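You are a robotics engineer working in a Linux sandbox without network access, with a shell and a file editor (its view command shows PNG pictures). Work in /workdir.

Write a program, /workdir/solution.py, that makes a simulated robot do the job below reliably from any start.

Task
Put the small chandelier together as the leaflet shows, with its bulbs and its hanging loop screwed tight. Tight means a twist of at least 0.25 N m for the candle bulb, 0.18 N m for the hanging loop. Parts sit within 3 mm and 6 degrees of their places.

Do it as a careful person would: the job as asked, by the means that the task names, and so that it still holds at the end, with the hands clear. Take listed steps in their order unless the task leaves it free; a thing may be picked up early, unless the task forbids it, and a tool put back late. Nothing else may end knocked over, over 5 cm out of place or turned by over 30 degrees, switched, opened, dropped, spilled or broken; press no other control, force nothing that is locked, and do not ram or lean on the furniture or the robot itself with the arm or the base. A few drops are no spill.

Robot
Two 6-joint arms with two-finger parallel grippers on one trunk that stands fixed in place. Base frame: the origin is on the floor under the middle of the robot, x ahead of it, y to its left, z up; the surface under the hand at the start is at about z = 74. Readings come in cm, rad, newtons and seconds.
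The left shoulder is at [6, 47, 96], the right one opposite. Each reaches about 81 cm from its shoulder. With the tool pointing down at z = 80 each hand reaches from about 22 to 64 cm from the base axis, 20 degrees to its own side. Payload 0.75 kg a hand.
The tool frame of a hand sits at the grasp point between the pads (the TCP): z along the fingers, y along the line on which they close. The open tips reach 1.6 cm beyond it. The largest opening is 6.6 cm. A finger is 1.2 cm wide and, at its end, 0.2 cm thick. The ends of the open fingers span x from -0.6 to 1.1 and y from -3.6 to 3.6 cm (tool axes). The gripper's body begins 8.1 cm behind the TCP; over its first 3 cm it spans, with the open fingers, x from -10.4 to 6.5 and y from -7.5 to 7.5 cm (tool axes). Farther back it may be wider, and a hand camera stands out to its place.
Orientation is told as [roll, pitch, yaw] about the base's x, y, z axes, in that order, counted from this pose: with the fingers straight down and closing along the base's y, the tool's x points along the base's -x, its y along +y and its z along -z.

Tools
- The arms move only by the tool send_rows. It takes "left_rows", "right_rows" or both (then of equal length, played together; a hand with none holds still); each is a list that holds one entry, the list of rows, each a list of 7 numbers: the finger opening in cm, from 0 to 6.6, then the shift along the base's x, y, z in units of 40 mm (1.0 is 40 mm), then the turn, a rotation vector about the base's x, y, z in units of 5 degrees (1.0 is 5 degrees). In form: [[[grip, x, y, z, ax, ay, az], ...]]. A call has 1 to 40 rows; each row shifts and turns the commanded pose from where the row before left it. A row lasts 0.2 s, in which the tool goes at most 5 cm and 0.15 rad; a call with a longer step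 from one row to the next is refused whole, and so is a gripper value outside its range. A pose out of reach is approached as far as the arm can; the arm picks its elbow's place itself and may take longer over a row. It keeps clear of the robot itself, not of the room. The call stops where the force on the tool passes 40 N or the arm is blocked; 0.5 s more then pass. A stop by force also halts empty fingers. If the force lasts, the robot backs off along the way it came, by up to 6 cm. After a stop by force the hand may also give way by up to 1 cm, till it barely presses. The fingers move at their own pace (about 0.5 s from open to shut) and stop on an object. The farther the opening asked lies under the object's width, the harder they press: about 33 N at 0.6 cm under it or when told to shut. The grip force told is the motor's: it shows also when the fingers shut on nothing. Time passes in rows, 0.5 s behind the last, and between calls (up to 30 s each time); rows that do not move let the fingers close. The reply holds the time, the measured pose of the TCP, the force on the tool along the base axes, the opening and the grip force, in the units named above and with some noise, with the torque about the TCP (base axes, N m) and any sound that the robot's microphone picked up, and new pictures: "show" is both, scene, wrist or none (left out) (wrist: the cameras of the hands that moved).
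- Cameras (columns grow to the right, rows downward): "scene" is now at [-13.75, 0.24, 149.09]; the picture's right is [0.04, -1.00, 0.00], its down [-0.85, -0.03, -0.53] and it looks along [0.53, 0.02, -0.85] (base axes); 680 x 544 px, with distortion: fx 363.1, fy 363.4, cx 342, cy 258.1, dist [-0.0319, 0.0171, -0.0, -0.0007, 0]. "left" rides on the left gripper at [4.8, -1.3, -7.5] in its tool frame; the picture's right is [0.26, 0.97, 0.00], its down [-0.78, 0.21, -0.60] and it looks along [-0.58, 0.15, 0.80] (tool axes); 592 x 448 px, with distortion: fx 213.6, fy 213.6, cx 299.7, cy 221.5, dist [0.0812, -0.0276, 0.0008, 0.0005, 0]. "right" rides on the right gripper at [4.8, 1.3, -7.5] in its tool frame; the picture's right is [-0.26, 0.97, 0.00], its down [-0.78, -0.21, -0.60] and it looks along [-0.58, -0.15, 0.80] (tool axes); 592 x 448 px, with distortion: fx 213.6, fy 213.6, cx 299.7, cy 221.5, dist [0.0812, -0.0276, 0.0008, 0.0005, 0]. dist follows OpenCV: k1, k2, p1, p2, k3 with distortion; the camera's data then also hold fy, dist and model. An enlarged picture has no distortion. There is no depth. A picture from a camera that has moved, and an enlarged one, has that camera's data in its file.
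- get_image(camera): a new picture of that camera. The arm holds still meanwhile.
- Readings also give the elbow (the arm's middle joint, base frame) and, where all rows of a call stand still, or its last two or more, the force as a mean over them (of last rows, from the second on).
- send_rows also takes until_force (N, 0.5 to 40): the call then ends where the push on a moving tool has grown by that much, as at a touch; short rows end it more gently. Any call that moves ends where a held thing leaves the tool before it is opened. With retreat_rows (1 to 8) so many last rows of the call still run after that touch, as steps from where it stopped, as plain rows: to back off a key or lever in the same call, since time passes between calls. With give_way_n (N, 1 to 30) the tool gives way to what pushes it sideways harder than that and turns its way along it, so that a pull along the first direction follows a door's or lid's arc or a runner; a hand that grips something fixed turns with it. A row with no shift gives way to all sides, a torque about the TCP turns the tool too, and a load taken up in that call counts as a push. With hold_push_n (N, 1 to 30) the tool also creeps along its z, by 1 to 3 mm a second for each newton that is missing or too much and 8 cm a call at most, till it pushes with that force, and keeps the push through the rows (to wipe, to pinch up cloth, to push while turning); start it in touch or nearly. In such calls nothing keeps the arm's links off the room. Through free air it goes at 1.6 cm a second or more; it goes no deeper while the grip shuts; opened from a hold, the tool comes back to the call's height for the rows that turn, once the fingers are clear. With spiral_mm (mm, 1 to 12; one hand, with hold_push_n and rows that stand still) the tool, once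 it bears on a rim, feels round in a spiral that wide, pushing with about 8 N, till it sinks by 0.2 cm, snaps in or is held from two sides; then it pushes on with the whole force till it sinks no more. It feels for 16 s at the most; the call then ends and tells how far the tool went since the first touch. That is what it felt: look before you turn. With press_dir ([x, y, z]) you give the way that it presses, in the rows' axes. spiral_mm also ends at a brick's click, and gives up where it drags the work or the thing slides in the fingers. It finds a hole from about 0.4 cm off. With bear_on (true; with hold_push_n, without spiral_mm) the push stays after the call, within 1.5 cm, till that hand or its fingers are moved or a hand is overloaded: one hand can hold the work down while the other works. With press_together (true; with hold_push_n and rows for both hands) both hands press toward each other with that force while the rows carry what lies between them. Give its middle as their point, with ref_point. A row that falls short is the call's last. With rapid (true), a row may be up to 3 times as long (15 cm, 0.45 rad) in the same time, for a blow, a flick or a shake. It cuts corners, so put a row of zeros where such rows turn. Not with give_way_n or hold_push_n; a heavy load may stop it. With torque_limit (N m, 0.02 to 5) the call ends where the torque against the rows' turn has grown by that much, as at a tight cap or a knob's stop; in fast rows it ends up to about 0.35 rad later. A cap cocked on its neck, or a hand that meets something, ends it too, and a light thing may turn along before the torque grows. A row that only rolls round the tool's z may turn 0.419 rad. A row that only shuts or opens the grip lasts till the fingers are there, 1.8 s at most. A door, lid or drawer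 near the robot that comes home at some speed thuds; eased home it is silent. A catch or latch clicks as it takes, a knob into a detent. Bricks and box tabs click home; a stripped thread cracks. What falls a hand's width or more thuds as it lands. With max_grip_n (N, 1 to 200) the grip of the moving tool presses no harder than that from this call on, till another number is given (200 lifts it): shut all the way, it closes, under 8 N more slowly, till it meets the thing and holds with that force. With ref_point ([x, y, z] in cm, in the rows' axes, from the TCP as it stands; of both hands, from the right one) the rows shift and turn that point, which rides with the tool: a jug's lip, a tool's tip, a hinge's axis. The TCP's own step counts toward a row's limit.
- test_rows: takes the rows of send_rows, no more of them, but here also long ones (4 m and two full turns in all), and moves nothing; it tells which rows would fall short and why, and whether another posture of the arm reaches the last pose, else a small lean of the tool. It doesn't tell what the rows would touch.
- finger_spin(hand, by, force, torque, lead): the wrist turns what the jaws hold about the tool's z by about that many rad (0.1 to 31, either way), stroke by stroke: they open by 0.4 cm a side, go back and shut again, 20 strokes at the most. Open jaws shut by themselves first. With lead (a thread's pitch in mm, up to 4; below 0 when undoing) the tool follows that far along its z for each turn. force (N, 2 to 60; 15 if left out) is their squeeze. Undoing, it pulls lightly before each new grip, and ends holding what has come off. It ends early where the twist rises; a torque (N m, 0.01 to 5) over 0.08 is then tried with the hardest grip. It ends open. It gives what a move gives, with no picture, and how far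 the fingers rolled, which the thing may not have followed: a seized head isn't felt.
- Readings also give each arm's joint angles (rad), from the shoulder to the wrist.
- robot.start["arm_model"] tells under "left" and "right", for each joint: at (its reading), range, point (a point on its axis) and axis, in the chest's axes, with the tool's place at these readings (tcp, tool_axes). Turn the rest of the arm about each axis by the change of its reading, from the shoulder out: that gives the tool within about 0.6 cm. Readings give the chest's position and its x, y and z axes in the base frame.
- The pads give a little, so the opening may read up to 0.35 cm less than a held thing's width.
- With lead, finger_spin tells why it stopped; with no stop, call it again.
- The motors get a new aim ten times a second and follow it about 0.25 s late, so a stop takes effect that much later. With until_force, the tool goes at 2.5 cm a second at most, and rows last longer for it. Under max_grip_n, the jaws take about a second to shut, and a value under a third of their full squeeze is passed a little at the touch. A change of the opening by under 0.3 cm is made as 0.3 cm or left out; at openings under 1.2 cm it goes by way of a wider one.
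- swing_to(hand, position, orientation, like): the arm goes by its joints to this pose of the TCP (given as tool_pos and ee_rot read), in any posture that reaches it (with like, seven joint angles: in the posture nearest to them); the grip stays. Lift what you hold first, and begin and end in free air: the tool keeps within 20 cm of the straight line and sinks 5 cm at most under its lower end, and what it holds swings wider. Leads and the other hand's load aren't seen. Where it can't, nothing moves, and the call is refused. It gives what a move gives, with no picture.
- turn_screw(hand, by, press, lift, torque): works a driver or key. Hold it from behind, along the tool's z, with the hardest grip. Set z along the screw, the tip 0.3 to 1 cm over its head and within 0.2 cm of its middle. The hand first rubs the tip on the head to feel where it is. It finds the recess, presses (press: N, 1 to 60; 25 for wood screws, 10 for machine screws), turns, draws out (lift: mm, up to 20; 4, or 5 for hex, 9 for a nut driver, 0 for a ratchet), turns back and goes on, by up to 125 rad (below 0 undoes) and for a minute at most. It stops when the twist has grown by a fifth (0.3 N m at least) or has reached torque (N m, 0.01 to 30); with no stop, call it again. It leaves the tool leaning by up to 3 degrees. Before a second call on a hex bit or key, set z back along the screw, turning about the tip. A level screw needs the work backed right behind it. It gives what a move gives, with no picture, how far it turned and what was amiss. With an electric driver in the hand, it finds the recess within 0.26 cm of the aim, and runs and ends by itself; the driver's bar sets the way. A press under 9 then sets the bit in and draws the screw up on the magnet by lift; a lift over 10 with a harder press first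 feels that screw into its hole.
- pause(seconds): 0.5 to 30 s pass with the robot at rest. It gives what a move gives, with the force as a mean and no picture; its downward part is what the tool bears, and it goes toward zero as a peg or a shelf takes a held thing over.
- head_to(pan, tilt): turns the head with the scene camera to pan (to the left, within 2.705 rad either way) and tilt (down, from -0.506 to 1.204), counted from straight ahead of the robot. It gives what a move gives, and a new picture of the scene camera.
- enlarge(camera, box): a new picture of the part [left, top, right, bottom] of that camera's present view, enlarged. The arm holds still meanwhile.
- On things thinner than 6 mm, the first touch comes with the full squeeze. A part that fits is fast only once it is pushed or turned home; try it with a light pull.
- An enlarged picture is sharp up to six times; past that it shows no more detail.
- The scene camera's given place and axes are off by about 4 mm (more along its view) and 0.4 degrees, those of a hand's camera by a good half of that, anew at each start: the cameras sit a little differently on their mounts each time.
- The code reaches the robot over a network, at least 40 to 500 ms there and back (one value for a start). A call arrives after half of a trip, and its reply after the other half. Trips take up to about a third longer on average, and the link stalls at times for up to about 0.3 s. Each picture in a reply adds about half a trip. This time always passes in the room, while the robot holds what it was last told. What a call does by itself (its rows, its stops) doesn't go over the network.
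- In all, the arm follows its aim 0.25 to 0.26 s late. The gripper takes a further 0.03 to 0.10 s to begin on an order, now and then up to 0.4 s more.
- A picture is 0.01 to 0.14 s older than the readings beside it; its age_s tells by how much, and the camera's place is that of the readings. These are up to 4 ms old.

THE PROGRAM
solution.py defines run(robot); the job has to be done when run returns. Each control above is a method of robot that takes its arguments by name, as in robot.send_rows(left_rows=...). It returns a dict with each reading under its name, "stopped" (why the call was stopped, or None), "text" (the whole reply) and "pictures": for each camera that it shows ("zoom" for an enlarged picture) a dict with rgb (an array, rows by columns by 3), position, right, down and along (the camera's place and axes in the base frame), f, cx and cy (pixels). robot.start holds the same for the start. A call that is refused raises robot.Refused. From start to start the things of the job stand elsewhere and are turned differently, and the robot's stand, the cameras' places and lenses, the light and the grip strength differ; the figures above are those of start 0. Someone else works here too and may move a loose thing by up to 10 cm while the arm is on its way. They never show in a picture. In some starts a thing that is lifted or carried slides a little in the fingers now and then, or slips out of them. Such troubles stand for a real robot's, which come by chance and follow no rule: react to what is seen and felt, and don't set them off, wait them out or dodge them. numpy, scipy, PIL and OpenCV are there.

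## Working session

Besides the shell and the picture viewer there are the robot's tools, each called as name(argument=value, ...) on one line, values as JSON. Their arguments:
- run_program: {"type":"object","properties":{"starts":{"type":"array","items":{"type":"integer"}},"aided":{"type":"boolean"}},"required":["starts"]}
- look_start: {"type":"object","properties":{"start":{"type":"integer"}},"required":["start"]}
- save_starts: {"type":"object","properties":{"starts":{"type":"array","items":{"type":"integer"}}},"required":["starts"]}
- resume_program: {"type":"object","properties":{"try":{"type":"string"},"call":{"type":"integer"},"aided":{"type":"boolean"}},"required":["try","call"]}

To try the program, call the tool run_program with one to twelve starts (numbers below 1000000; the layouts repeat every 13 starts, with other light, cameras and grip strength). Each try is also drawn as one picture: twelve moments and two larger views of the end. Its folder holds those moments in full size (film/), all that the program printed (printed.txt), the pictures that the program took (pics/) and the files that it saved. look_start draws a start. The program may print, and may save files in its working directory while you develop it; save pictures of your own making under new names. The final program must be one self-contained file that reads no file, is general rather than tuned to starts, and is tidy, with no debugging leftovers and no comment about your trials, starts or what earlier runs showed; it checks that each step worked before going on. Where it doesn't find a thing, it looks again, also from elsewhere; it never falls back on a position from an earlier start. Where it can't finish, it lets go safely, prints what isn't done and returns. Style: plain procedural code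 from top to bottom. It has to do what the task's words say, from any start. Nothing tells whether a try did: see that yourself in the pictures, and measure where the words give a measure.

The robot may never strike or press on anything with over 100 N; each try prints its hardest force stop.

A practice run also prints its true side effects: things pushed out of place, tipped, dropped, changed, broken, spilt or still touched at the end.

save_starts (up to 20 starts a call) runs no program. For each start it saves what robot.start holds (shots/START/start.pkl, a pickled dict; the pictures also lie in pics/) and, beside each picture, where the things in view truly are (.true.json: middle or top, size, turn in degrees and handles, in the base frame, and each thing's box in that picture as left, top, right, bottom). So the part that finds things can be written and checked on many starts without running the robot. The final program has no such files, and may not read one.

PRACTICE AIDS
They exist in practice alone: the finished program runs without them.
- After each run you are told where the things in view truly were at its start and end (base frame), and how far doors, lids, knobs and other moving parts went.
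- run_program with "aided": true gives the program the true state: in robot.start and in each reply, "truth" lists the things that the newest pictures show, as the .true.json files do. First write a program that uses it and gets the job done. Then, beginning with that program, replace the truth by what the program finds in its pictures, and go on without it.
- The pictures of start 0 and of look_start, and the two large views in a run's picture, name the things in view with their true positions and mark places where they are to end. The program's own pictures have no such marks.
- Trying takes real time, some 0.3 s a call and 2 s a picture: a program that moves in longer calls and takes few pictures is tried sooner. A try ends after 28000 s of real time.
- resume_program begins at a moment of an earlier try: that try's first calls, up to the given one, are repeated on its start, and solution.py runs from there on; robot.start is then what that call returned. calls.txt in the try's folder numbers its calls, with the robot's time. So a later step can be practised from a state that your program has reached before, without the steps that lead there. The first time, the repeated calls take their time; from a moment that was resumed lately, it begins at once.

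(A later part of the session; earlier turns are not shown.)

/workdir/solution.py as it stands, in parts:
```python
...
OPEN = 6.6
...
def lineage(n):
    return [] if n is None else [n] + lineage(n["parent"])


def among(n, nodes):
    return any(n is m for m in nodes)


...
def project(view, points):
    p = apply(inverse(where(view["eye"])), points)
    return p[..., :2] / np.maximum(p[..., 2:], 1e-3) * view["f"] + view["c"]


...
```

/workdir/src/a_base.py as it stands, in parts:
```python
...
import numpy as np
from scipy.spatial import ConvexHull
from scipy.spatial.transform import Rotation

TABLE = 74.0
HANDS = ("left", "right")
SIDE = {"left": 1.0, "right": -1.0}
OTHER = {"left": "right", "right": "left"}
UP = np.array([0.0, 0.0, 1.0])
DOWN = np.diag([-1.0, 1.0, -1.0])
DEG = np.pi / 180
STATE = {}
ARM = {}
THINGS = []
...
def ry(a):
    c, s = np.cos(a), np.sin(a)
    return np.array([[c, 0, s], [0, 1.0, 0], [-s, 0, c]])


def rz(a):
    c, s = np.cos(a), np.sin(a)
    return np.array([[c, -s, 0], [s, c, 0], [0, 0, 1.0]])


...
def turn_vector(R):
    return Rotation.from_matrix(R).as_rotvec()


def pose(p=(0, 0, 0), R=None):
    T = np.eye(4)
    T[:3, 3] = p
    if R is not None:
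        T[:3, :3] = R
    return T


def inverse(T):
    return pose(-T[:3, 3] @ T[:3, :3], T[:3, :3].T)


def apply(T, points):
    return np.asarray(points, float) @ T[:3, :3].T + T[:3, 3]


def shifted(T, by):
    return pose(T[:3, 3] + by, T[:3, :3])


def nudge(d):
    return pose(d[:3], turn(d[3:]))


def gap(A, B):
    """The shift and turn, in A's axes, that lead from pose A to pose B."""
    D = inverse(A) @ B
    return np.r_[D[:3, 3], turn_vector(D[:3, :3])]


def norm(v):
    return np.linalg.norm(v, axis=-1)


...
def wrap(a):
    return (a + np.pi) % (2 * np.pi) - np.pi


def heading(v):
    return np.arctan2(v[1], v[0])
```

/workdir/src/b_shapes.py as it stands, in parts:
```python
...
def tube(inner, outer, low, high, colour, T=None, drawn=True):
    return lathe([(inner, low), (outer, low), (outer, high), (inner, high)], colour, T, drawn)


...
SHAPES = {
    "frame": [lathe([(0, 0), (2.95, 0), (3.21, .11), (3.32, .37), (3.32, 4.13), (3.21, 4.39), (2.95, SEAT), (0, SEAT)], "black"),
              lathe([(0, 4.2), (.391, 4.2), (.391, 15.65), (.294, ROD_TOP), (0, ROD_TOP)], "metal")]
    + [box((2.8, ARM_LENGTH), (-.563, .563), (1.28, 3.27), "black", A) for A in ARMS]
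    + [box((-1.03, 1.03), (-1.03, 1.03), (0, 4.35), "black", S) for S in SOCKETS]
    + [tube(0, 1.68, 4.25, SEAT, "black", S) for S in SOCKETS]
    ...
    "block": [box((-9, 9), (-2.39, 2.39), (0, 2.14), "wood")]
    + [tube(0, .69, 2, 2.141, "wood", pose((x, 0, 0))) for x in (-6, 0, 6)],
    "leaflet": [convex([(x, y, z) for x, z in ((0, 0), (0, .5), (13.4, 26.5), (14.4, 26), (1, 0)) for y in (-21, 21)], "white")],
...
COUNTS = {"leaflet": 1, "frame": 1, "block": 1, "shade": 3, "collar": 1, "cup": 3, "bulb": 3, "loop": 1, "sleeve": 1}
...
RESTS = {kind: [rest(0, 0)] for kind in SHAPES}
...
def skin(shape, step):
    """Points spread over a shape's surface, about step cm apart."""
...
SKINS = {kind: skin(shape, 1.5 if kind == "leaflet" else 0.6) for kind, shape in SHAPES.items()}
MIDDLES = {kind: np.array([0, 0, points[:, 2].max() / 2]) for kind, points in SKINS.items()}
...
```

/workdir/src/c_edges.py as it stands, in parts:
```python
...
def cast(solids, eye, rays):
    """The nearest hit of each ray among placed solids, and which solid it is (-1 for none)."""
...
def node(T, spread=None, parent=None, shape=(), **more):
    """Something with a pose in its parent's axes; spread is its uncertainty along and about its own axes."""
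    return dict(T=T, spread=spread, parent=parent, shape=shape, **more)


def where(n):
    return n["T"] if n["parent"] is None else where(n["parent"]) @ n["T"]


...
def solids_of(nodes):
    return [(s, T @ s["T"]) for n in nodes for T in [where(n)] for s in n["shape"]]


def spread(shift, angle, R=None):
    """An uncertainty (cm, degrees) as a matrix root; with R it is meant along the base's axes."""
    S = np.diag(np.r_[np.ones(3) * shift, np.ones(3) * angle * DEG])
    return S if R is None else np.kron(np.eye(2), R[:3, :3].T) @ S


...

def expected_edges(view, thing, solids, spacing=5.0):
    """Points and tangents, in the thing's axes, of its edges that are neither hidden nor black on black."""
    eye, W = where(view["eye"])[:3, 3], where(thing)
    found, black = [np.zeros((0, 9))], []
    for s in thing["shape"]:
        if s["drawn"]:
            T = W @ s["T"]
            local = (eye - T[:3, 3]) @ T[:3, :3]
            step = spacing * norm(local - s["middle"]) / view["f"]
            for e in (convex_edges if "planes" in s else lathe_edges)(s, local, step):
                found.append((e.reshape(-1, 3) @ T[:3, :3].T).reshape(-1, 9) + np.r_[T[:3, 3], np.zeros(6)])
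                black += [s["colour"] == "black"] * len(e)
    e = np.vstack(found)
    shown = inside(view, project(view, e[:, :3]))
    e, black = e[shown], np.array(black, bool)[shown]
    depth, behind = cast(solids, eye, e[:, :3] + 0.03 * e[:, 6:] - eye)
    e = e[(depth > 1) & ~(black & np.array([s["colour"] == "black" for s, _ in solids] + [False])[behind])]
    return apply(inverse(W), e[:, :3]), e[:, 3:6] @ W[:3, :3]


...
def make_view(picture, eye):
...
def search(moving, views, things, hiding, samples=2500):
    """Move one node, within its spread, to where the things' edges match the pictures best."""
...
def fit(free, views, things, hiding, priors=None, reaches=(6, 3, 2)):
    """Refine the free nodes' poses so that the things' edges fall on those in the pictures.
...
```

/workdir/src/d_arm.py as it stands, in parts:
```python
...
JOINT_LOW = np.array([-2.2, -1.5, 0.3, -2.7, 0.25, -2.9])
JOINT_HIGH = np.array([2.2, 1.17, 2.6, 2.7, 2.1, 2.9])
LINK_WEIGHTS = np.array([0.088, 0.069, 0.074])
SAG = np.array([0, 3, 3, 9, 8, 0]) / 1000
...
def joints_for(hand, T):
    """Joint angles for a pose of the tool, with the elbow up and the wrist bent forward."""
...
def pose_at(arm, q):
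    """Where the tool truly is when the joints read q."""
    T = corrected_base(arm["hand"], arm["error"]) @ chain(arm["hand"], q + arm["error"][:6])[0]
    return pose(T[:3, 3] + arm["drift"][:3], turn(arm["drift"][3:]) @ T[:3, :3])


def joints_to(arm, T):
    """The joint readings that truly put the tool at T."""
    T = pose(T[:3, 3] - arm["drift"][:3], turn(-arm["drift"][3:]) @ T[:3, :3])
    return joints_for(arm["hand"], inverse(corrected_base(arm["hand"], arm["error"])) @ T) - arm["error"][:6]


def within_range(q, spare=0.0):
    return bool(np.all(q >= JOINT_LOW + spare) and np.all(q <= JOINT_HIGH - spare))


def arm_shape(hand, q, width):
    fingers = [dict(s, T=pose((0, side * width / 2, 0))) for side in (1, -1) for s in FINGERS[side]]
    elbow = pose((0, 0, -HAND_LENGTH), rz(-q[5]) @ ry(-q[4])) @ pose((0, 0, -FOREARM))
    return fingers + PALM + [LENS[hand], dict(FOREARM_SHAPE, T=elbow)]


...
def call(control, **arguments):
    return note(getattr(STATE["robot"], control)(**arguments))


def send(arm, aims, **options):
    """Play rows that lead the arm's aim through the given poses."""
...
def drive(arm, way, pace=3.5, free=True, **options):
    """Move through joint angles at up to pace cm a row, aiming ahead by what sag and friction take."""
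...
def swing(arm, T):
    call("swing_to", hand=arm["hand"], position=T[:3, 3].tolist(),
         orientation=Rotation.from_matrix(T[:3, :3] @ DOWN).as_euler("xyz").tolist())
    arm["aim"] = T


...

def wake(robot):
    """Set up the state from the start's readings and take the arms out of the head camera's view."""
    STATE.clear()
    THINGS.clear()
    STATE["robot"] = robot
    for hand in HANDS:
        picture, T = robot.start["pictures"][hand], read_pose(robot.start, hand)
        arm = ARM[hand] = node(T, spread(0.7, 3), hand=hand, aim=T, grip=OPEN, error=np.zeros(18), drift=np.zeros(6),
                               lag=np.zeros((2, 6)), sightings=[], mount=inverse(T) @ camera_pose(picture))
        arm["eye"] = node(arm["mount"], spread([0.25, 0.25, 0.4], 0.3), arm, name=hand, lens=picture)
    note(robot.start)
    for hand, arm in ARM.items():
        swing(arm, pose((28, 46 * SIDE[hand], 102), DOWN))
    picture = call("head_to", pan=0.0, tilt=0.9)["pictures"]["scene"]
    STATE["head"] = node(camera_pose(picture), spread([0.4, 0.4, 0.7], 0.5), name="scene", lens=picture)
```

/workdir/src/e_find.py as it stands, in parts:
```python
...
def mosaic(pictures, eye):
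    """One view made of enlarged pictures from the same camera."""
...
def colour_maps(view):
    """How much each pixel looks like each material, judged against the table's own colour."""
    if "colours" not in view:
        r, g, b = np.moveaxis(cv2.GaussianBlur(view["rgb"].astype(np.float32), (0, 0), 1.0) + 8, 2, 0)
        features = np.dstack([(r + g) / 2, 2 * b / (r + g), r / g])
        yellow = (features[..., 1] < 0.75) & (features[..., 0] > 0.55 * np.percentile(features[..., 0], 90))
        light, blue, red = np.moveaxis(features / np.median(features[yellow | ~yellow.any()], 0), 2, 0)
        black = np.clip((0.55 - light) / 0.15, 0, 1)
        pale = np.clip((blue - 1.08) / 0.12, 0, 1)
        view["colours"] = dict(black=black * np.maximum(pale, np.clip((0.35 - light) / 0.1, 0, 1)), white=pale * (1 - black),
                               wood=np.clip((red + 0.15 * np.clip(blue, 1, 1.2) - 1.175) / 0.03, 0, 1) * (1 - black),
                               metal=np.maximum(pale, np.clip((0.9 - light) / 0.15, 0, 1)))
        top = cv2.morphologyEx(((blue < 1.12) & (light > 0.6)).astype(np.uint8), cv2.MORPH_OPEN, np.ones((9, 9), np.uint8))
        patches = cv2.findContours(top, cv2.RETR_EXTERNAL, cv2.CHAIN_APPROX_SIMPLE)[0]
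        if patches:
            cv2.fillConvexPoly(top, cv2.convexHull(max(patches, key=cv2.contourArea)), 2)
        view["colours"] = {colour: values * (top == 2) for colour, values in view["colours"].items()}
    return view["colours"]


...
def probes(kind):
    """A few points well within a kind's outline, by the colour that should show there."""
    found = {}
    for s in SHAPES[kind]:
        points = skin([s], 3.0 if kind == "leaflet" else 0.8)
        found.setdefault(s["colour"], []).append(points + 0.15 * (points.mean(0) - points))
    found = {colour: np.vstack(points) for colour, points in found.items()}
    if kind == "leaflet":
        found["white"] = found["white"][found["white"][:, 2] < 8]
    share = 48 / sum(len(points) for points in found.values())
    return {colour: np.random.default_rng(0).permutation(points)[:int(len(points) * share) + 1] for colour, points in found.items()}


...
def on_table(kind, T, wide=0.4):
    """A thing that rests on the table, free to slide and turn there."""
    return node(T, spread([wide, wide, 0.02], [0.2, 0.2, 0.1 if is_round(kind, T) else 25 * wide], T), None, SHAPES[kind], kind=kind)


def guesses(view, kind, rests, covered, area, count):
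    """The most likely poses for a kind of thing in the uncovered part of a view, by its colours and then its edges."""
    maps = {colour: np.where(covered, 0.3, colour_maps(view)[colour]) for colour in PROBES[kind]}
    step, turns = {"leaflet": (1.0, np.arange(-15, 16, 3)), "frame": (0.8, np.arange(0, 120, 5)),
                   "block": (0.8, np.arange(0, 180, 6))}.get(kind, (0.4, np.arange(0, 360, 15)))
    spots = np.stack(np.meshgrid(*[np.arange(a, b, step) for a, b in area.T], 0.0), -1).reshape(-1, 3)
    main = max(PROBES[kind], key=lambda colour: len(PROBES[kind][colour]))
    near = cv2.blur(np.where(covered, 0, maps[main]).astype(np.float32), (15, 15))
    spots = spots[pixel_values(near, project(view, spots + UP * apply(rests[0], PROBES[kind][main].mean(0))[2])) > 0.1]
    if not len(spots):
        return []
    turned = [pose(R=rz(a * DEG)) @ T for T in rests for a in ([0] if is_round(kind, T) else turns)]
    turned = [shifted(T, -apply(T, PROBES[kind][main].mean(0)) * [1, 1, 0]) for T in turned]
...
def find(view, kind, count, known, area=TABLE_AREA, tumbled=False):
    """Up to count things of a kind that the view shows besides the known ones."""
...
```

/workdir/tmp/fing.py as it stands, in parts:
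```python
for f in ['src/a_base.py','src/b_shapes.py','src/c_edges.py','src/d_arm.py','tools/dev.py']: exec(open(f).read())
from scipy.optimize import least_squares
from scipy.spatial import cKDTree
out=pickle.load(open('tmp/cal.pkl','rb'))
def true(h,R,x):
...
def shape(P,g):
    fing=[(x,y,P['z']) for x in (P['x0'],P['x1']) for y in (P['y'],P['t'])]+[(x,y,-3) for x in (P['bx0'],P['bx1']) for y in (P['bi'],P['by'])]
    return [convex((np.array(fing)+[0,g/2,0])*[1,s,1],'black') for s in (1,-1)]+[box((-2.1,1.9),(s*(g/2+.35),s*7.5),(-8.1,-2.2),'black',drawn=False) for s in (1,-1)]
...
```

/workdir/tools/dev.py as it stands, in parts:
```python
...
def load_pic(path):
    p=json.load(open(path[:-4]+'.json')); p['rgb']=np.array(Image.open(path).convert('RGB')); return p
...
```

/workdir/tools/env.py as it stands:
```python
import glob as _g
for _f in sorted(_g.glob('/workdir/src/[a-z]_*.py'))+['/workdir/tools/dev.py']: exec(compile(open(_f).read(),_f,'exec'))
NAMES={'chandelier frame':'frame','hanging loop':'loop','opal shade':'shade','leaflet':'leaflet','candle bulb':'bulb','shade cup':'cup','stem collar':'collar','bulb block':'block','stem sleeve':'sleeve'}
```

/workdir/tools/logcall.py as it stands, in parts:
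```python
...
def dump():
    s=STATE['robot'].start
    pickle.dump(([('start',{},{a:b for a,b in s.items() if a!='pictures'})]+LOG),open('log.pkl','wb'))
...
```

View /workdir/tmp/a.png

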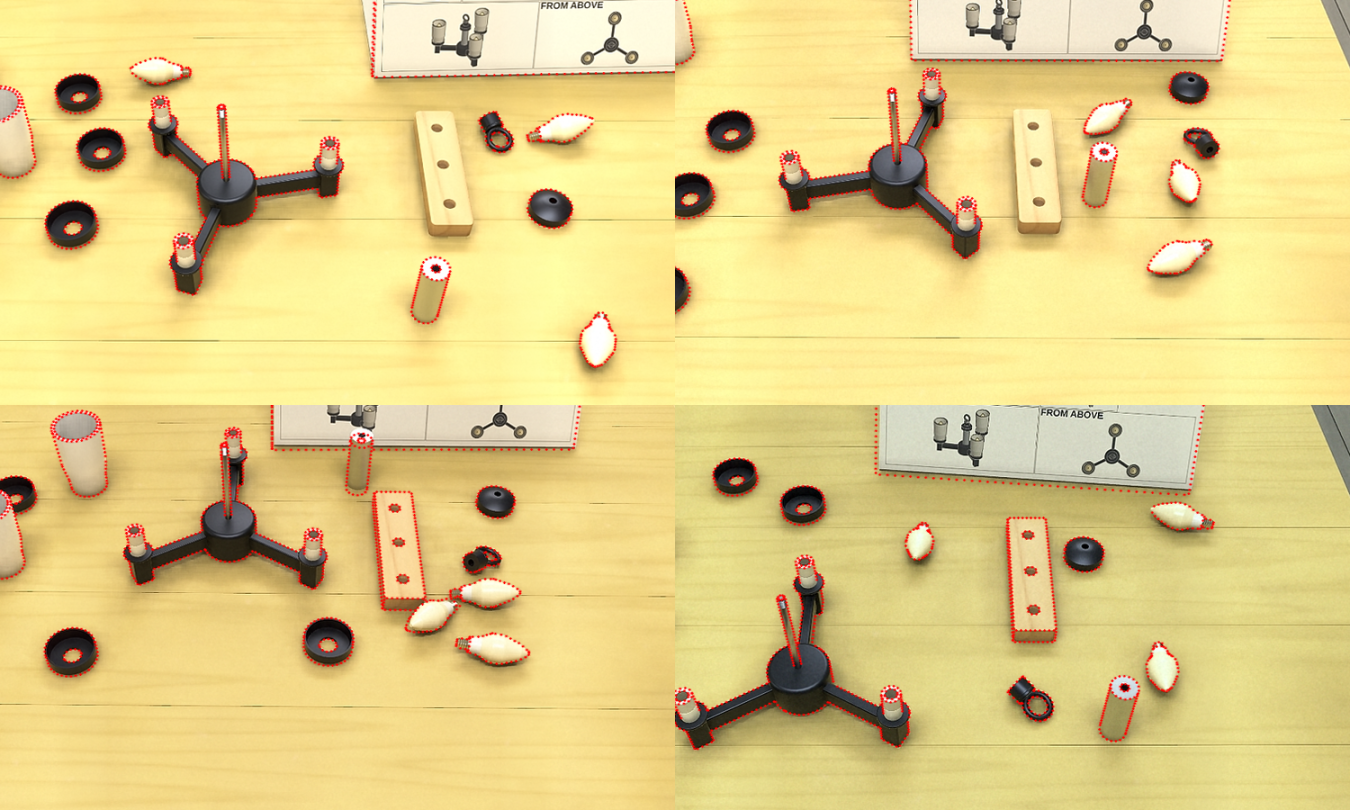

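```bash
cd /workdir && python - <<'E'
s=open('src/b_shapes.py').read()
s=s.replace('tube(0, .69, 2, 2.141, "wood"','tube(0, .69, 2, 2.141, "brown"')
open('src/b_shapes.py','w').write(s)
s=open('src/e_find.py').read()
s=s.replace('wood=np.clip((red + 0.15 * np.clip(blue, 1, 1.2) - 1.175) / 0.03, 0, 1) * (1 - black),','brown=np.clip((red - 1.03) / 0.05, 0, 1) * np.clip((0.88 - light) / 0.12, 0, 1) * (light > 0.25),')
s=s.replace('''    for s in SHAPES[kind]:
        points = skin([s], 3.0 if kind == "leaflet" else 0.8)
        found.setdefault(s["colour"], []).append(points + 0.15 * (points.mean(0) - points))
''','''    for s in SHAPES[kind]:
        if s["colour"] != "wood":
            points = skin([s], 3.0 if kind == "leaflet" else 0.8)
            found.setdefault(s["colour"], []).append(points + 0.15 * (points.mean(0) - points))
''')
s=s.replace('"block": (0.8, np.arange(0, 180, 6))','"block": (0.4, np.arange(0, 180, 4))')
open('src/e_find.py','w').write(s)
s=open('src/a_base.py').read()
s=s.replace("from scipy.spatial import ConvexHull\n","from scipy.optimize import least_squares\nfrom scipy.spatial import ConvexHull, cKDTree\n")
open('src/a_base.py','w').write(s)
s=open('src/d_arm.py').read()
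s=s.replace('swing(arm, pose((28, 46 * SIDE[hand], 102), DOWN))','swing(arm, PARKED[hand])')
s=s.replace('LINK_WEIGHTS =','PARKED = {hand: pose((26, 49 * SIDE[hand], 104), DOWN) for hand in HANDS}\nLINK_WEIGHTS =')
open('src/d_arm.py','w').write(s)
E
cat > src/f_look.py <<'E'


# ---------------------------------------------------------------- looking, and learning the arms' errors

ERROR_SPREAD = np.r_[[0.035] * 6, [0.8] * 3, [0.013] * 3, 0.25, 0.25, 0.4, [0.005] * 3]
MODEL_NOISE = np.diag(np.r_[[0.06] * 3, [0.002] * 3] ** 2)
SURVEY_JOINTS = np.array([[.45, -.05, 1.85, 0, 1.3, -.5], [.8, .1, 1.65, .5, .95, .7], [.85, .6, .85, -.1, 1.55, 1.9],
                          [.6, .6, .8, -.35, 1.35, -1.3]])


def things_of(kind):
    return [thing for thing in THINGS if thing["kind"] == kind]


def everything():
    return THINGS + list(ARM.values())


def landmarks():
    return [thing for thing in THINGS if thing["kind"] != "leaflet"]


def middle_of(thing):
    return apply(where(thing), MIDDLES[thing["kind"]])


def enlarged(eye, middle, half):
    """An enlarged picture about a direction, given like its half width as a tangent."""
    lens = eye["lens"]
    size = np.array(np.shape(lens["rgb"])[1::-1], float)
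    half = size * np.clip(half * lens["f"] / size[0], 1 / 12, 0.49)
    middle = np.clip(np.array(middle) * lens["f"] + [lens["cx"], lens["cy"]], half, size - half)
    return call("enlarge", camera=eye["name"], box=np.r_[middle - half, middle + half].round(1).tolist())["pictures"]["zoom"]


def close_view(eye, point, radius):
    p = apply(inverse(where(eye)), point)
    return make_view(enlarged(eye, p[:2] / p[2], radius / p[2]), eye)


def hand_view(arm):
    return make_view(call("get_image", camera=arm["hand"])["pictures"][arm["hand"]], arm["eye"])


def overview():
    return mosaic([enlarged(STATE["head"], (x, 0), 0.36) for x in (-0.5, 0, 0.5)], STATE["head"])


def learn_errors(arm):
    """Fit the arm's joint offsets, stand and camera mount to all poses at which its camera was located."""
    def misses(z):
        trial = dict(hand=arm["hand"], error=z * ERROR_SPREAD, drift=np.zeros(6))
        mount = arm["mount"] @ nudge(trial["error"][12:])
        return np.concatenate([z / 2] + [weight @ gap(seen, mount if q is None else pose_at(trial, q) @ mount) / 2
                                         for q, seen, weight in arm["sightings"]])

    solved = least_squares(misses, arm["error"] / ERROR_SPREAD, loss="soft_l1", max_nfev=12)
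    arm["error"], arm["drift"] = solved.x * ERROR_SPREAD, np.zeros(6)
    arm["eye"]["T"], arm["T"] = arm["mount"] @ nudge(arm["error"][12:]), pose_at(arm, arm["q"])
    return 2 * np.sqrt((solved.fun[18:].reshape(-1, 6) ** 2).mean(1))


def add_sighting(arm, q, view, things, hiding):
    """Locate the view's camera by the things alone and keep that as evidence on the arm's errors."""
    eye = node(where(view["eye"]), spread(1.0, 3))
    covariance = fit([eye], [dict(view, eye=eye)], things, hiding, reaches=(3, 2))
    if sum(thing["found"] for thing in things) > max(60, 0.5 * sum(thing["sighted"] for thing in things)):
        arm["sightings"].append((q, eye["T"], np.linalg.inv(np.linalg.cholesky(2 * covariance + MODEL_NOISE))))


def sight_fingers(arm):
    """Locate a hand's camera on its mount by the open fingertips."""
    eye = arm["eye"]
    view = make_view(enlarged(eye, (0, 0), 0.7), eye)
    search(eye, [view], [arm], [arm])
    covariance = fit([eye], [view], [arm], [arm], [arm["mount"]])
    if arm["found"] > 0.5 * arm["sighted"]:
        arm["sightings"].append((None, eye["T"], np.linalg.inv(np.linalg.cholesky(2 * covariance + MODEL_NOISE / 30))))


def settle_pose(thing, views):
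    """Of the ways in which a lying thing may rest at its place, keep the one that the views agree with best."""
    others, kind, rated = [n for n in everything() if n is not thing], thing["kind"], []
    for T in RESTS[kind]:
        for angle in heading(thing["T"][:3, 2]) + np.array([0, np.pi]):
            T = pose(R=rz(angle - heading(T[:3, 2]))) @ T
            trial = on_table(kind, shifted(T, (middle_of(thing) - apply(T, MIDDLES[kind])) * [1, 1, 0]), 0.6)
            search(trial, views, [trial], others + [trial], 600)
            fit([trial], views, [trial], others + [trial], reaches=(4, 2))
            rated.append((2 * trial["found"] - trial["sighted"], trial["T"]))
    thing.update(on_table(kind, max(rated, key=lambda entry: entry[0])[1]))


def survey():
    """Find all things and calibrate the head's camera and both arms against them."""
    head = STATE["head"]
    given, head["spread"] = head["T"], spread([0.01, 0.01, 0.6], [0.4, 0.4, 0.01], head["T"])
    views, stands = [overview()], []
    for kind, count in COUNTS.items():
        THINGS.extend(find(views[0], kind, count, everything()))
        if kind in ("shade", "sleeve"):
            fit([head] + landmarks(), views, landmarks(), everything(), [given] + [t["T"] for t in landmarks()])
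    for hand, arm in ARM.items():
        for q in SURVEY_JOINTS * [-SIDE[hand], 1, 1, -SIDE[hand], 1, -SIDE[hand]]:
            drive(arm, [q])
            stand = node(arm["T"], spread(0.5, 1.5) if arm["sightings"] else spread(1.0, 3.5), None, arm["shape"], q=arm["q"], arm=arm)
            view = dict(hand_view(arm), eye=node(arm["eye"]["T"], None, stand))
            search(stand, [view], landmarks(), THINGS + [stand], 4000)
            fit([stand], [view], landmarks(), THINGS + [stand], [arm["T"]])
            before = len(arm["sightings"])
            add_sighting(arm, arm["q"], view, landmarks(), THINGS + [stand])
            if len(arm["sightings"]) > before:
                views.append(dict(view, own=[stand]))
                stands.append(stand)
                learn_errors(arm)
        sight_fingers(arm)
        drive(arm, [joints_for(hand, PARKED[hand])])
    for kind, count in COUNTS.items():
        for view in views[1:]:
            if len(things_of(kind)) < count:
                THINGS.extend(find(view, kind, count - len(things_of(kind)), THINGS + view["own"]))
    for thing in things_of("bulb") + things_of("loop"):
        settle_pose(thing, views)
    free = [head] + stands + landmarks()
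    fit(free, views, landmarks(), everything(), [given] + [n["T"] for n in free[1:]], (4, 2, 2))
    fit(things_of("leaflet"), views, things_of("leaflet"), everything())
    for arm in ARM.values():
        arm["sightings"] = [entry for entry in arm["sightings"] if entry[0] is None]
        for stand, view in zip(stands, views[1:]):
            if stand["arm"] is arm:
                add_sighting(arm, stand["q"], view, landmarks(), THINGS + [stand])
        arm["misses"] = learn_errors(arm)
    return views
E
python - <<'E'
s=open('/workdir/src/c_edges.py').read()
s=s.replace('''    depth, behind = cast(solids, eye''','''    solids = solids + solids_of(view.get("own", []))
    depth, behind = cast(solids, eye''')
s=s.replace('''    found, black = [np.zeros((0, 9))], []
    for s in thing["shape"]:
        if s["drawn"]:
            T = W @ s["T"]
''','''    found, black = [np.zeros((0, 9))], []
    for s in thing["shape"]:
        T = W @ s["T"]
        if s["drawn"] and in_sight(view, apply(T, s["middle"]), s["radius"]):
''')
s=s.replace('''def expected_edges(''','''def in_sight(view, middle, radius):
    p = apply(inverse(where(view["eye"])), middle)
    low, high = -view["c"] / view["f"], (view["size"] - view["c"]) / view["f"]
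    return np.all(p[:2] - low * p[2] > -radius * np.hypot(1, low)) and np.all(p[:2] - high * p[2] < radius * np.hypot(1, high))


def expected_edges(''')
s=s.replace('''    e, black = e[shown], np.array(black, bool)[shown]
''','''    e, black = e[shown], np.array(black, bool)[shown]
    if not len(e):
        return e[:, :3], e[:, 3:6]
''')
open('/workdir/src/c_edges.py','w').write(s)
E
cat > tmp/sur.py <<'E'
exec(open('tools/env.py').read())
class Fake:
    def __init__(s,run):
        s.L=pickle.load(open(run+'/log.pkl','rb')); s.files=sorted(glob.glob(run+'/pics/*.png')); s.i=0; s.k=3
        s.start=dict(s.L[0][2],pictures={c:load_pic(f'{run}/pics/000_{c}.png') for c in('left','right','scene')})
    def get_image(s,camera): return s.last
    def __getattr__(s,name):
        def f(**k):
            s.i+=1; n,_,r=s.L[s.i]; assert n==name,(n,name); r=dict(r)
            if r['pictures']: r['pictures']={c:load_pic(s.files[s.k]) for c in r['pictures']}; s.k+=1
            s.last=r; return r
        return f
for run in sys.argv[1:]:
    t0=time.time(); R=Fake(run); wake(R); views=survey()
    truth=[t for l in R.L for t in l[2].get('truth',[])]
    D=[]
    for f in landmarks():
        if f['kind'] in('cup','shade','sleeve','collar','block'):
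            c=min([np.array(t['centre']) for t in truth if NAMES[t['name']]==f['kind']],key=lambda c:norm(c-middle_of(f))); D.append(np.r_[c[:2],middle_of(f)[:2]])
    D=np.array(D); a=D[:,0]+1j*D[:,1]; b=D[:,2]+1j*D[:,3]; k=np.polyfit(a-50,b-50,1)
    print(run[-3:],len(THINGS),len(views),'shift %.2f %.2f scale %.4f res %.2f'%(k[1].real,k[1].imag,abs(k[0]),np.abs(np.polyval(k,a-50)-b+50).max()),[np.round(a['misses'],1).tolist() for a in ARM.values()],'%.0fs'%(time.time()-t0))
    pickle.dump([(t['kind'],t['T']) for t in THINGS],open('tmp/lay%d.pkl'%(int(run[-3:])%13),'wb'))
E
export OMP_NUM_THREADS=1; python tmp/sur.py runs/008_start1*
```

```text
105 15 9 shift -0.50 0.11 scale 1.0044 res 0.12 [[0.3, 0.5, 0.3, 0.4, 0.2], [0.4, 0.7, 0.6, 0.2, 0.6]] 8s
106 15 9 shift 0.46 0.14 scale 1.0040 res 0.09 [[0.2, 0.2, 0.3, 0.4, 0.3], [0.3, 0.6, 0.4, 0.6, 0.4]] 8s
107 15 9 shift 0.51 -0.07 scale 1.0039 res 0.09 [[0.2, 0.8, 0.5, 0.5, 0.4], [0.2, 0.5, 0.4, 0.4, 0.8]] 8s
108 15 9 shift 0.30 -0.05 scale 1.0027 res 0.07 [[0.4, 0.8, 0.6, 0.5, 0.3], [0.3, 0.7, 0.4, 0.5, 0.5]] 8s
109 15 9 shift 0.42 0.13 scale 1.0017 res 0.07 [[0.2, 0.3, 0.2, 0.3, 0.3], [0.2, 0.3, 0.3, 0.2, 0.3]] 8s
110 15 9 shift 0.16 0.31 scale 1.0028 res 0.17 [[0.1, 0.6, 0.4, 0.6, 0.4], [0.2, 0.7, 0.5, 0.5, 0.5]] 8s
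111 15 9 shift -0.63 0.38 scale 1.0012 res 0.12 [[0.2, 0.4, 0.6, 0.5, 0.5], [0.2, 0.5, 0.2, 0.5, 0.6]] 8s
112 15 9 shift -0.18 -0.19 scale 1.0043 res 0.06 [[0.2, 0.4, 0.4, 0.5, 0.4], [0.2, 0.3, 0.1, 0.4, 0.3]] 9s
113 15 9 shift -0.08 -0.43 scale 1.0028 res 0.08 [[0.1, 0.3, 0.4, 0.2, 0.2], [0.2, 0.7, 0.3, 0.4, 0.2]] 8s
114 15 9 shift 0.27 -0.47 scale 1.0038 res 0.10 [[0.2, 0.4, 0.3, 0.3, 0.3], [0.2, 0.5, 0.4, 0.4, 0.4]] 9s
115 15 9 shift 0.26 -0.19 scale 1.0053 res 0.08 [[0.3, 0.6, 0.4, 0.5, 0.5], [0.3, 0.6, 0.3, 0.3, 0.3]] 9s
116 15 9 shift 0.68 -0.58 scale 1.0069 res 0.08 [[0.3, 0.4, 0.3, 0.3, 0.3], [0.2, 1.0, 0.5, 0.6, 1.2]] 8s
```

```bash
cd /workdir && sed -i 's/^from scipy.spatial import ConvexHull, cKDTree/from scipy.sparse.csgraph import dijkstra\nfrom scipy.spatial import ConvexHull, cKDTree/' src/a_base.py && cat > src/g_plan.py <<'E'


# ---------------------------------------------------------------- clear ways and grasps

ROOM = np.array([(x, y, z) for x, z in ((17.5, 83), (17.5, 80), (17.5, 77), (15, 83), (12, 83), (9, 83)) for y in np.arange(-60, 61, 1.5)]
                + [(x, 67, z) for x in range(10, 95, 3) for z in range(76, 125, 3)], float)
ARM_MARGINS = np.array([0, 0.1, 0, 0.1, 0.7, 0.7, 0.7, 0.4, 1.5])
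PINCH = {"frame": (12.8, 0.3, 0.78), "sleeve": (6.3, 0.4, 2.78), "collar": (0.85, 1.0, 4.77), "loop": (0.85, 0.7, 2.37),
         "cup": (1.1, 0.9, 5.56), "bulb": (4.33, 0.5, 3.29), "shade": (8.2, 0.4, 5.95)}


def surroundings(arm, skip=()):
    """Points on all that an arm must keep clear of."""
    other = ARM[OTHER[arm["hand"]]]
    points = [apply(where(t), SKINS[t["kind"]]) for t in THINGS if not any(among(n, [arm, *skip]) for n in lineage(t))]
    points = np.vstack(points + [ROOM, apply(other["T"], skin(other["shape"], 1.5))])
    return cKDTree(points)


def load_of(arm):
    """Points, in the tool's axes, on what the hand holds."""
    held = [apply(inverse(arm["T"]) @ where(t), SKINS[t["kind"]]) for t in THINGS if among(arm, lineage(t))]
    return np.vstack(held + [np.zeros((0, 3))])


def distances(shape, points):
    """How far each convex solid of a shape is from the nearest point, up to a few cm."""
    found = []
    for s in shape:
        near = points[norm(points - apply(s["T"], s["middle"])) < s["radius"] + 3.5]
        found.append((apply(inverse(s["T"]), near) @ s["planes"][:, :3].T + s["planes"][:, 3]).max(1).min(initial=9.0))
    return np.array(found)


def clearance(arm, q, width, world, load=()):
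    """The room to spare round the hand, the forearm and the load at joint angles q."""
    T, shape = pose_at(arm, q), arm_shape(arm["hand"], q, width)
    points = apply(inverse(T), world.data)
    points = points[(points[:, 2] < 5) & ((points[:, 2] < -12) | (points[:, 0] ** 2 + points[:, 1] ** 2 < 220))]
    above = [apply(T @ s["T"], s["corners"])[:, 2].min() - TABLE for s in shape]
    spare = (np.minimum(distances(shape, points), above + 0.6 * (ARM_MARGINS == 0)) - ARM_MARGINS).min()
    if len(load):
        load = apply(T, load[::1 + len(load) // 400])
        spare = min(spare, world.query(load, distance_upper_bound=3)[0].min() - 0.3, load[:, 2].min() - TABLE + 0.5)
    return spare


def travel_length(a, b):
    return np.sqrt((((a - b) * [55, 55, 35, 18, 20, 9]) ** 2).sum(-1))


def raised(arm, q, height, back=0.0):
    """Joint angles for the tool so much higher, drawn toward the shoulder as far as its reach demands."""
    T, inward = pose_at(arm, q), -rz(q[0])[:, 0]
    tries = (joints_to(arm, shifted(T, height * UP + more * inward)) for more in back + np.arange(0, 16, 1.0))
    return next((q for q in tries if within_range(q)), None)


def route(arm, start, goal, width, world, load):
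    """The shortest clear way between two sets of joint angles, by raised stops; None where there is none."""
    stops = [raised(arm, q, height, back) for q in (start, goal, (start + goal) / 2)
             for height in (0.5, 3, 7, 12, 17, 23) for back in (0, 7, 16)]
    stops = np.array([start, goal] + [q for q in stops if q is not None])
    ends = np.array([clearance(arm, q, width, world, load) for q in (start, goal)])

    def is_clear(a, b):
        steps = np.linspace(a, b, int(travel_length(a, b) / 1.8) + 2)
        return all(clearance(arm, q, width, world, load) >= min(1.6, *(ends - 0.3 + 0.12 * travel_length(stops[:2], q)))
                   for q in steps[np.argsort(np.arange(len(steps)) % 5, kind="stable")])

    costs, cleared = travel_length(stops[:, None], stops[None]) + 6, set()
    for _ in range(400):
        before, way = dijkstra(costs, indices=0, return_predecessors=True)[1], [1]
        if before[1] < 0:
            break
        while way[0]:
            way.insert(0, before[way[0]])
        for i, j in zip(way, way[1:]):
            if (i, j) not in cleared and not is_clear(stops[i], stops[j]):
                costs[i, j] = 0
                if j != 1 and not is_clear(stops[j], stops[j]):
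                    costs[:, j] = 0
                break
            cleared.add((i, j))
        else:
            return stops[way[1:]]
    return None


def grasp_pose(kind, lean, spin):
    """The tool's pose in a part's axes: across its axis, leaning away from it and spun round it."""
    height, depth, _ = PINCH[kind]
    return pose((0, 0, height), rz(spin * DEG) @ ry(np.pi + lean * DEG)) @ pose((-0.15 * abs(np.sign(lean)), 0, -depth))


def opening_for(kind):
    return min(OPEN, PINCH[kind][2] + 2.0)


def comfort(q):
    """A penalty for a nearly straight elbow or wrist and for joints near their ends."""
    return -np.maximum(0, 1 - np.minimum(q - JOINT_LOW, JOINT_HIGH - q) / [0.2, 0.2, 0.45, 0.8, 0.3, 0.4]) ** 2 @ np.full(6, 0.5)


def rate_hold(arm, kind, T, grasp, world, rise, back=4.0):
    """How good it is to hold a part at T this way, with room to lift it by rise and to draw the open hand back."""
    tool = T @ grasp
    if tool[2, 2] > -0.1:
        return None
    joints = []
    for U in (tool, shifted(tool, rise * UP), shifted(tool, -back * tool[:3, 2])):
        joints.append(joints_to(arm, U))
        if not within_range(joints[-1], 0.03):
            return None
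    spare = 1.2
    for q, width in zip(joints, (opening_for(kind), PINCH[kind][2], opening_for(kind))):
        spare = min(spare, clearance(arm, q, width, world))
        if spare < 0.15:
            return None
    return 1 - (1.2 - spare) ** 2 + min(comfort(q) for q in joints) - 0.5 * (1 + tool[2, 2]) - 1.5 * abs(tool[2, 1])


def spins_for(T):
    """The spins round a part's axis worth trying: any for a standing part, nearly level jaws for a lying one."""
    if abs(T[2, 2]) > 0.95:
        return np.arange(0, 360, 15) - heading(T[:3, 0]) / DEG
    return heading(T[2, :2]) / DEG + np.array([0, 180, -12, 12, 168, 192, -24, 24, 156, 204])


def best_hold(arm, kind, T, lean, world, rise=1.5):
    """The rating and the spin of the best hold with this lean; None where there is none."""
    rated = [(rate_hold(arm, kind, T, grasp_pose(kind, lean, spin), world, rise), spin) for spin in spins_for(T)]
    return max((entry for entry in rated if entry[0] is not None), default=None)
E
cat > src/h_hand.py <<'E'


# ---------------------------------------------------------------- handling

class Trouble(Exception):
    """A step did not work out."""


def travel(arm, goal, pace=3.5):
    way = route(arm, arm["q"], goal, arm["width"], surroundings(arm), load_of(arm))
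    if way is None:
        raise Trouble("no clear way for the %s arm" % arm["hand"])
    arm["drift"] = np.zeros(6)
    return drive(arm, way, pace)


def glide(arm, T, pace=1.2, **options):
    """Move the tool straight to T."""
    step = gap(arm["T"], T)
    count = int(norm(step[:3]) / 1.5 + norm(step[3:]) / 0.15) + 1
    return drive(arm, [joints_to(arm, arm["T"] @ nudge(step * k / count)) for k in range(1, count + 1)], pace, **options)


def park(arm):
    goal = joints_for(arm["hand"], PARKED[arm["hand"]])
    if travel_length(arm["q"], goal) > 5:
        travel(arm, goal, 4.5)


def set_grip(arm, width, force=200):
    arm["grip"] = width
    return send(arm, [arm["aim"]], max_grip_n=force)


def reparent(thing, parent):
    thing["T"], thing["parent"] = (pose() if parent is None else inverse(where(parent))) @ where(thing), parent


def observe(arm, views, loose):
    """Locate the hand and the loose things in the views, and learn from it about the arm."""
    arm["drift"] = np.zeros(6)
    arm["T"], arm["spread"] = pose_at(arm, arm["q"]), spread(0.25, 0.6)
    free = [arm] + loose
    priors = [n["T"] for n in free]
    fixed = [t for t in landmarks() if not among(arm, lineage(t))]
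    search(arm, views[:1], fixed, everything(), 1000)
    for thing in loose:
        search(thing, views, [thing], everything(), 1500)
    fit(free, views, landmarks(), everything(), priors, (5, 3, 2))
    counts = [(t["found"], t["sighted"]) for t in landmarks()]
    seen = arm["T"]
    if all(q is None or travel_length(q, arm["q"]) > 8 for q, _, _ in arm["sightings"]):
        add_sighting(arm, arm["q"], views[0], fixed, everything())
        learn_errors(arm)
    model = pose_at(arm, arm["q"])
    arm["drift"] = np.r_[seen[:3, 3] - model[:3, 3], turn_vector(seen[:3, :3] @ model[:3, :3].T)]
    arm["T"] = seen
    for t, (found, sighted) in zip(landmarks(), counts):
        t["found"], t["sighted"] = found, sighted
    trace("observe", views, arm["hand"], *[x for n, P in zip(free, priors) for x in (n.get("kind", ""), gap(P, n["T"]))], [(t["found"], t["sighted"]) for t in loose])


def pick(arm, thing, lean, force=200):
    kind = thing["kind"]
    spin = best_hold(arm, kind, where(thing), lean, surroundings(arm, [thing]))[1]
    grasp = grasp_pose(kind, lean, spin)
    arm["grip"] = opening_for(kind)
    travel(arm, joints_to(arm, where(thing) @ grasp @ pose((0, 0, -5))))
    observe(arm, [hand_view(arm)], [thing])
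    glide(arm, where(thing) @ grasp @ pose((0, 0, -1)))
    glide(arm, where(thing) @ grasp, 0.5)
    trace("at grasp", None, gap(where(thing) @ grasp, arm["T"]))
    reply = set_grip(arm, 0, force)
    trace("gripped", None, arm["width"], reply[arm["hand"] + "_grip_force"], gap(where(thing) @ grasp, arm["T"]))
    reparent(thing, arm)
    thing["spread"] = spread(0.3, [4, 4, 0.1 if kind not in ("frame", "loop") else 4])
    glide(arm, shifted(arm["T"], 2.5 * UP), 0.8)
E
cat > tools/logcall.py <<'E'


import pickle
from PIL import Image
np.set_printoptions(precision=2,suppress=True,linewidth=200)
LOG=[]; SHOT=[0]
_call=call
def call(control,**k):
    r=_call(control,**k)
    LOG.append((control,k,{a:b for a,b in r.items() if a!='pictures'}))
    extra=[l for l in r.get('text','').split('\n') if l and not l.startswith(('time_s','left_','right_','chest','head pan','left joints allow','right joints allow','truth'))] if control not in('enlarge','get_image','head_to') else []
    if r.get('stopped') or extra: print('#%d'%len(LOG),control,'STOPPED' if r.get('stopped') else '',r.get('stopped') or '',' | '.join(extra)[:400])
    return r
def fmt(x):
    if isinstance(x,np.ndarray) and x.shape==(6,): return '[%.2f %.2f %.2f|%.1f %.1f %.1f]'%(*x[:3],*(x[3:]/DEG))
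    if isinstance(x,(float,np.floating)): return '%.2f'%x
    return str(x)
def trace(text,views,*values):
    name=''
    if views:
        ims=[]; sol=solids_of(everything())
        for v in views:
            im=v['rgb'].copy()
            for t in THINGS:
                for u in project(v,apply(where(t),expected_edges(v,t,sol,7)[0])): cv2.circle(im,(int(u[0]*16),int(u[1]*16)),10,(255,0,0),-1,cv2.LINE_AA,4)
            ims.append(im)
        h=max(i.shape[0] for i in ims); name='v%04d.jpg'%len(LOG)
        Image.fromarray(np.hstack([np.pad(i,((0,h-i.shape[0]),(0,0),(0,0))) for i in ims])).save(name,quality=90)
    print('#%d'%len(LOG),text,*map(fmt,values))
def checkpoint():
    S={k:v for k,v in STATE.items() if k!='robot'}
    pickle.dump((S,ARM,THINGS,len(LOG)),open('ck%04d.pkl'%len(LOG),'wb'))
def restore(robot,data):
    import base64,zlib
    S,A,T,n=pickle.loads(zlib.decompress(base64.b64decode(data)))
    STATE.update(S,robot=robot); ARM.update(A); THINGS[:]=T; LOG[:]=[None]*n
def dump():
    pickle.dump(LOG,open('log.pkl','wb'))
E
cat > tools/build.py <<'E'
import sys,glob,base64,zlib
s=''.join(open(f).read() for f in sorted(glob.glob('/workdir/src/[a-z]_*.py')))+open('/workdir/tools/logcall.py').read()
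for f in sys.argv[1:]:
    s+='\nCK=%r\n'%base64.b64encode(zlib.compress(open(f,'rb').read())).decode() if f.endswith('.pkl') else open(f).read()
s+='''
_run=run
def run(robot):
    try: _run(robot)
    finally: checkpoint(); dump()
'''
compile(s,'solution.py','exec'); open('/workdir/solution.py','w').write(s); print(len(s))
E
python - <<'E'
s=open('/workdir/src/d_arm.py').read()
s=s.replace("name=hand, lens=picture)","name=hand, lens=lens_of(picture))").replace('name="scene", lens=picture)','name="scene", lens=lens_of(picture))')
s=s.replace('''def wake(robot):''','''def lens_of(picture):
    return picture["f"], np.array([picture["cx"], picture["cy"]]), np.array(np.shape(picture["rgb"])[1::-1], float)


def wake(robot):''')
open('/workdir/src/d_arm.py','w').write(s)
s=open('/workdir/src/f_look.py').read()
s=s.replace('''    lens = eye["lens"]
    size = np.array(np.shape(lens["rgb"])[1::-1], float)
    half = size * np.clip(half * lens["f"] / size[0], 1 / 12, 0.49)
    middle = np.clip(np.array(middle) * lens["f"] + [lens["cx"], lens["cy"]], half, size - half)
''','''    f, centre, size = eye["lens"]
    half = size * np.clip(half * f / size[0], 1 / 12, 0.49)
    middle = np.clip(np.array(middle) * f + centre, half, size - half)
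''')
open('/workdir/src/f_look.py','w').write(s)
E
cat > tmp/exp.py <<'E'
def run(robot):
    wake(robot); views=survey(); trace('survey',views[:1],len(THINGS),[a['misses'] for a in ARM.values()]); checkpoint()
    frame=things_of('frame')[0]; arm=ARM['left']; print(frame['T'][:3,3],heading(frame['T'][:3,0])/DEG)
    W=surroundings(arm,[frame]); print([(l,best_hold(arm,'frame',frame['T'],l,W)) for l in (-60,-40,-20,0,20,40,60)])
    pick(arm,frame,-40)
    observe(arm,[hand_view(arm),close_view(STATE['head'],middle_of(frame),20)],[frame]); print(where(frame))
    r=call('pause',seconds=1); print(r['left_ft_force'])
    yaw=heading(where(frame)[:3,0]); goal=pose((33,-1,TABLE),rz(yaw+wrap(3*(np.pi-yaw))/3-10*DEG))
    glide(arm,shifted(goal,1.5*UP)@inverse(frame['T']))
    observe(arm,[hand_view(arm),close_view(STATE['head'],middle_of(frame),20)],[frame]); print(where(frame))
    for z in (.8,.3,-.2,-.7):
        r=glide(arm,shifted(goal,z*UP)@inverse(frame['T']),.4,free=False); print(z,gap(goal,where(frame)),r['left_ft_force'])
    set_grip(arm,3); print(gap(goal,where(frame))); reparent(frame,None); frame.update(on_table('frame',goal))
    glide(arm,arm['T']@pose((0,0,-6)))
    observe(arm,[hand_view(arm),close_view(STATE['head'],middle_of(frame),20)],[frame])
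    park(arm)
E
python tools/build.py tmp/exp.py
```

```text
59138
```

run_program(starts=[2])

```text
start 2: the program ran to its end; ended at 89 s after 47 calls; force stops 0; side effects: none; picture: runs/009_start2/film.png
truly, at the start (base frame, cm): chandelier frame middle [39.4, 3.0, 81.9], turned -127.0 degrees; shade cup middle [61.3, 21.5, 74.8], turned 87.0 degrees; opal shade middle [74.3, 39.4, 78.9], turned 126.0 degrees; shade cup middle [43.4, 29.1, 74.8], turned 63.0 degrees; opal shade middle [56.2, 33.9, 78.9], turned 32.0 degrees; shade cup middle [62.9, 9.6, 74.8], turned -96.0 degrees; opal shade middle [36.8, 42.3, 78.9], turned -3.0 degrees; stem sleeve middle [37.9, -27.1, 78.0], turned -2.0 degrees; stem collar middle [56.4, -40.1, 75.0], turned 103.0 degrees; candle bulb middle [33.0, -19.1, 75.6], turned 84.0 degrees; candle bulb middle [62.8, -5.4, 75.6], turned 95.0 degrees; candle bulb middle [53.9, -28.6, 75.6], turned 58.0 degrees; hanging loop middle [39.7, -35.9, 74.9], turned -175.0 degrees; bulb block middle [48.5, -19.5, 75.1], turned 0.0 degrees
truly, at the end (base frame, cm): chandelier frame middle [36.8, -0.1, 81.9], turned -130.0 degrees; shade cup middle [61.3, 21.5, 74.8], turned 87.0 degrees; opal shade middle [74.3, 39.4, 78.9], turned 126.0 degrees; shade cup middle [43.4, 29.1, 74.8], turned 63.0 degrees; opal shade middle [56.2, 33.9, 78.9], turned 32.0 degrees; shade cup middle [62.9, 9.6, 74.8], turned -96.0 degrees; opal shade middle [36.8, 42.3, 78.9], turned -3.0 degrees; stem sleeve middle [37.9, -27.1, 78.0], turned -2.0 degrees; stem collar middle [56.4, -40.1, 75.0], turned 103.0 degrees; candle bulb middle [33.0, -19.1, 75.6], turned 84.0 degrees; candle bulb middle [62.8, -5.4, 75.6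], turned 95.0 degrees; candle bulb middle [53.9, -28.6, 75.6], turned 58.0 degrees; hanging loop middle [39.7, -35.9, 74.9], turned -175.0 degrees
#26 survey 15 [array([0.37, 0.65, 0.76, 0.85, 0.94]), array([0.29, 0.41, 0.46, 0.51, 0.63])]
[37.17  4.54 74.  ] 82.51264952051598
[(-60, (np.float64(0.7487214490479355), np.float64(142.487350479484))), (-40, (np.float64(0.8832742180211377), np.float64(127.48735047948402))), (-20, (np.float64(0.9700751470543336), np.float64(112.48735047948402))), (0, (np.float64(0.9993508536599373), np.float64(112.48735047948402))), (20, (np.float64(0.9700751470543337), np.float64(-67.51264952051598))), (40, (np.float64(0.8832742180211377), np.float64(-52.51264952051598))), (60, (np.float64(0.7487214490479355), np.float64(-37.51264952051598)))]
#28 observe left  [0.15 0.07 0.11|0.1 -0.4 0.1] frame [0.08 -0.04 0.00|-0.0 0.1 0.0] [(185, 212)]
#30 at grasp [-0.06 0.01 -0.02|-0.0 -0.1 -0.0]
#31 gripped 0.78 32.90 [-0.06 0.01 -0.02|-0.1 -0.1 -0.0]
#34 observe left  [-0.08 0.09 0.16|0.1 -0.1 -0.3] frame [-0.39 -0.17 -0.31|-0.6 2.0 0.4] [(690, 742)]
[[ 0.14 -0.99 -0.01 36.91]
 [ 0.99  0.14 -0.    5.07]
 [ 0.   -0.01  1.   74.09]
 [ 0.    0.    0.    1.  ]]
[-3.3, 2.0, -23.3]
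#38 observe left  [0.04 0.01 0.04|-0.6 0.1 0.2] frame [0.33 -0.82 0.18|2.4 0.7 6.2] [(178, 692)]
[[ 0.53 -0.85  0.03 33.43]
 [ 0.85  0.53 -0.01  1.88]
 [-0.    0.03  1.   75.48]
 [ 0.    0.    0.    1.  ]]
0.8 [ 2.23  1.31  1.43 -0.01  0.01  0.05] [7.5, 1.1, 6.9]
0.3 [ 2.31  1.43  1.35 -0.    0.    0.05] [5.0, 6.4, 12.7]
-0.2 [ 2.28  1.42  1.34 -0.    0.    0.05] [0.1, 11.1, 17.4]
-0.7 [ 1.93  1.74  0.64  0.01 -0.    0.04] [-2.6, 13.4, 16.9]
[-0.48  2.67 -1.05  0.01  0.01 -0.01]
#46 observe left  [-0.43 -0.33 0.10|0.1 -1.1 0.7] frame [1.52 1.24 -0.00|-0.1 -0.1 24.9] [(158, 610)]
```

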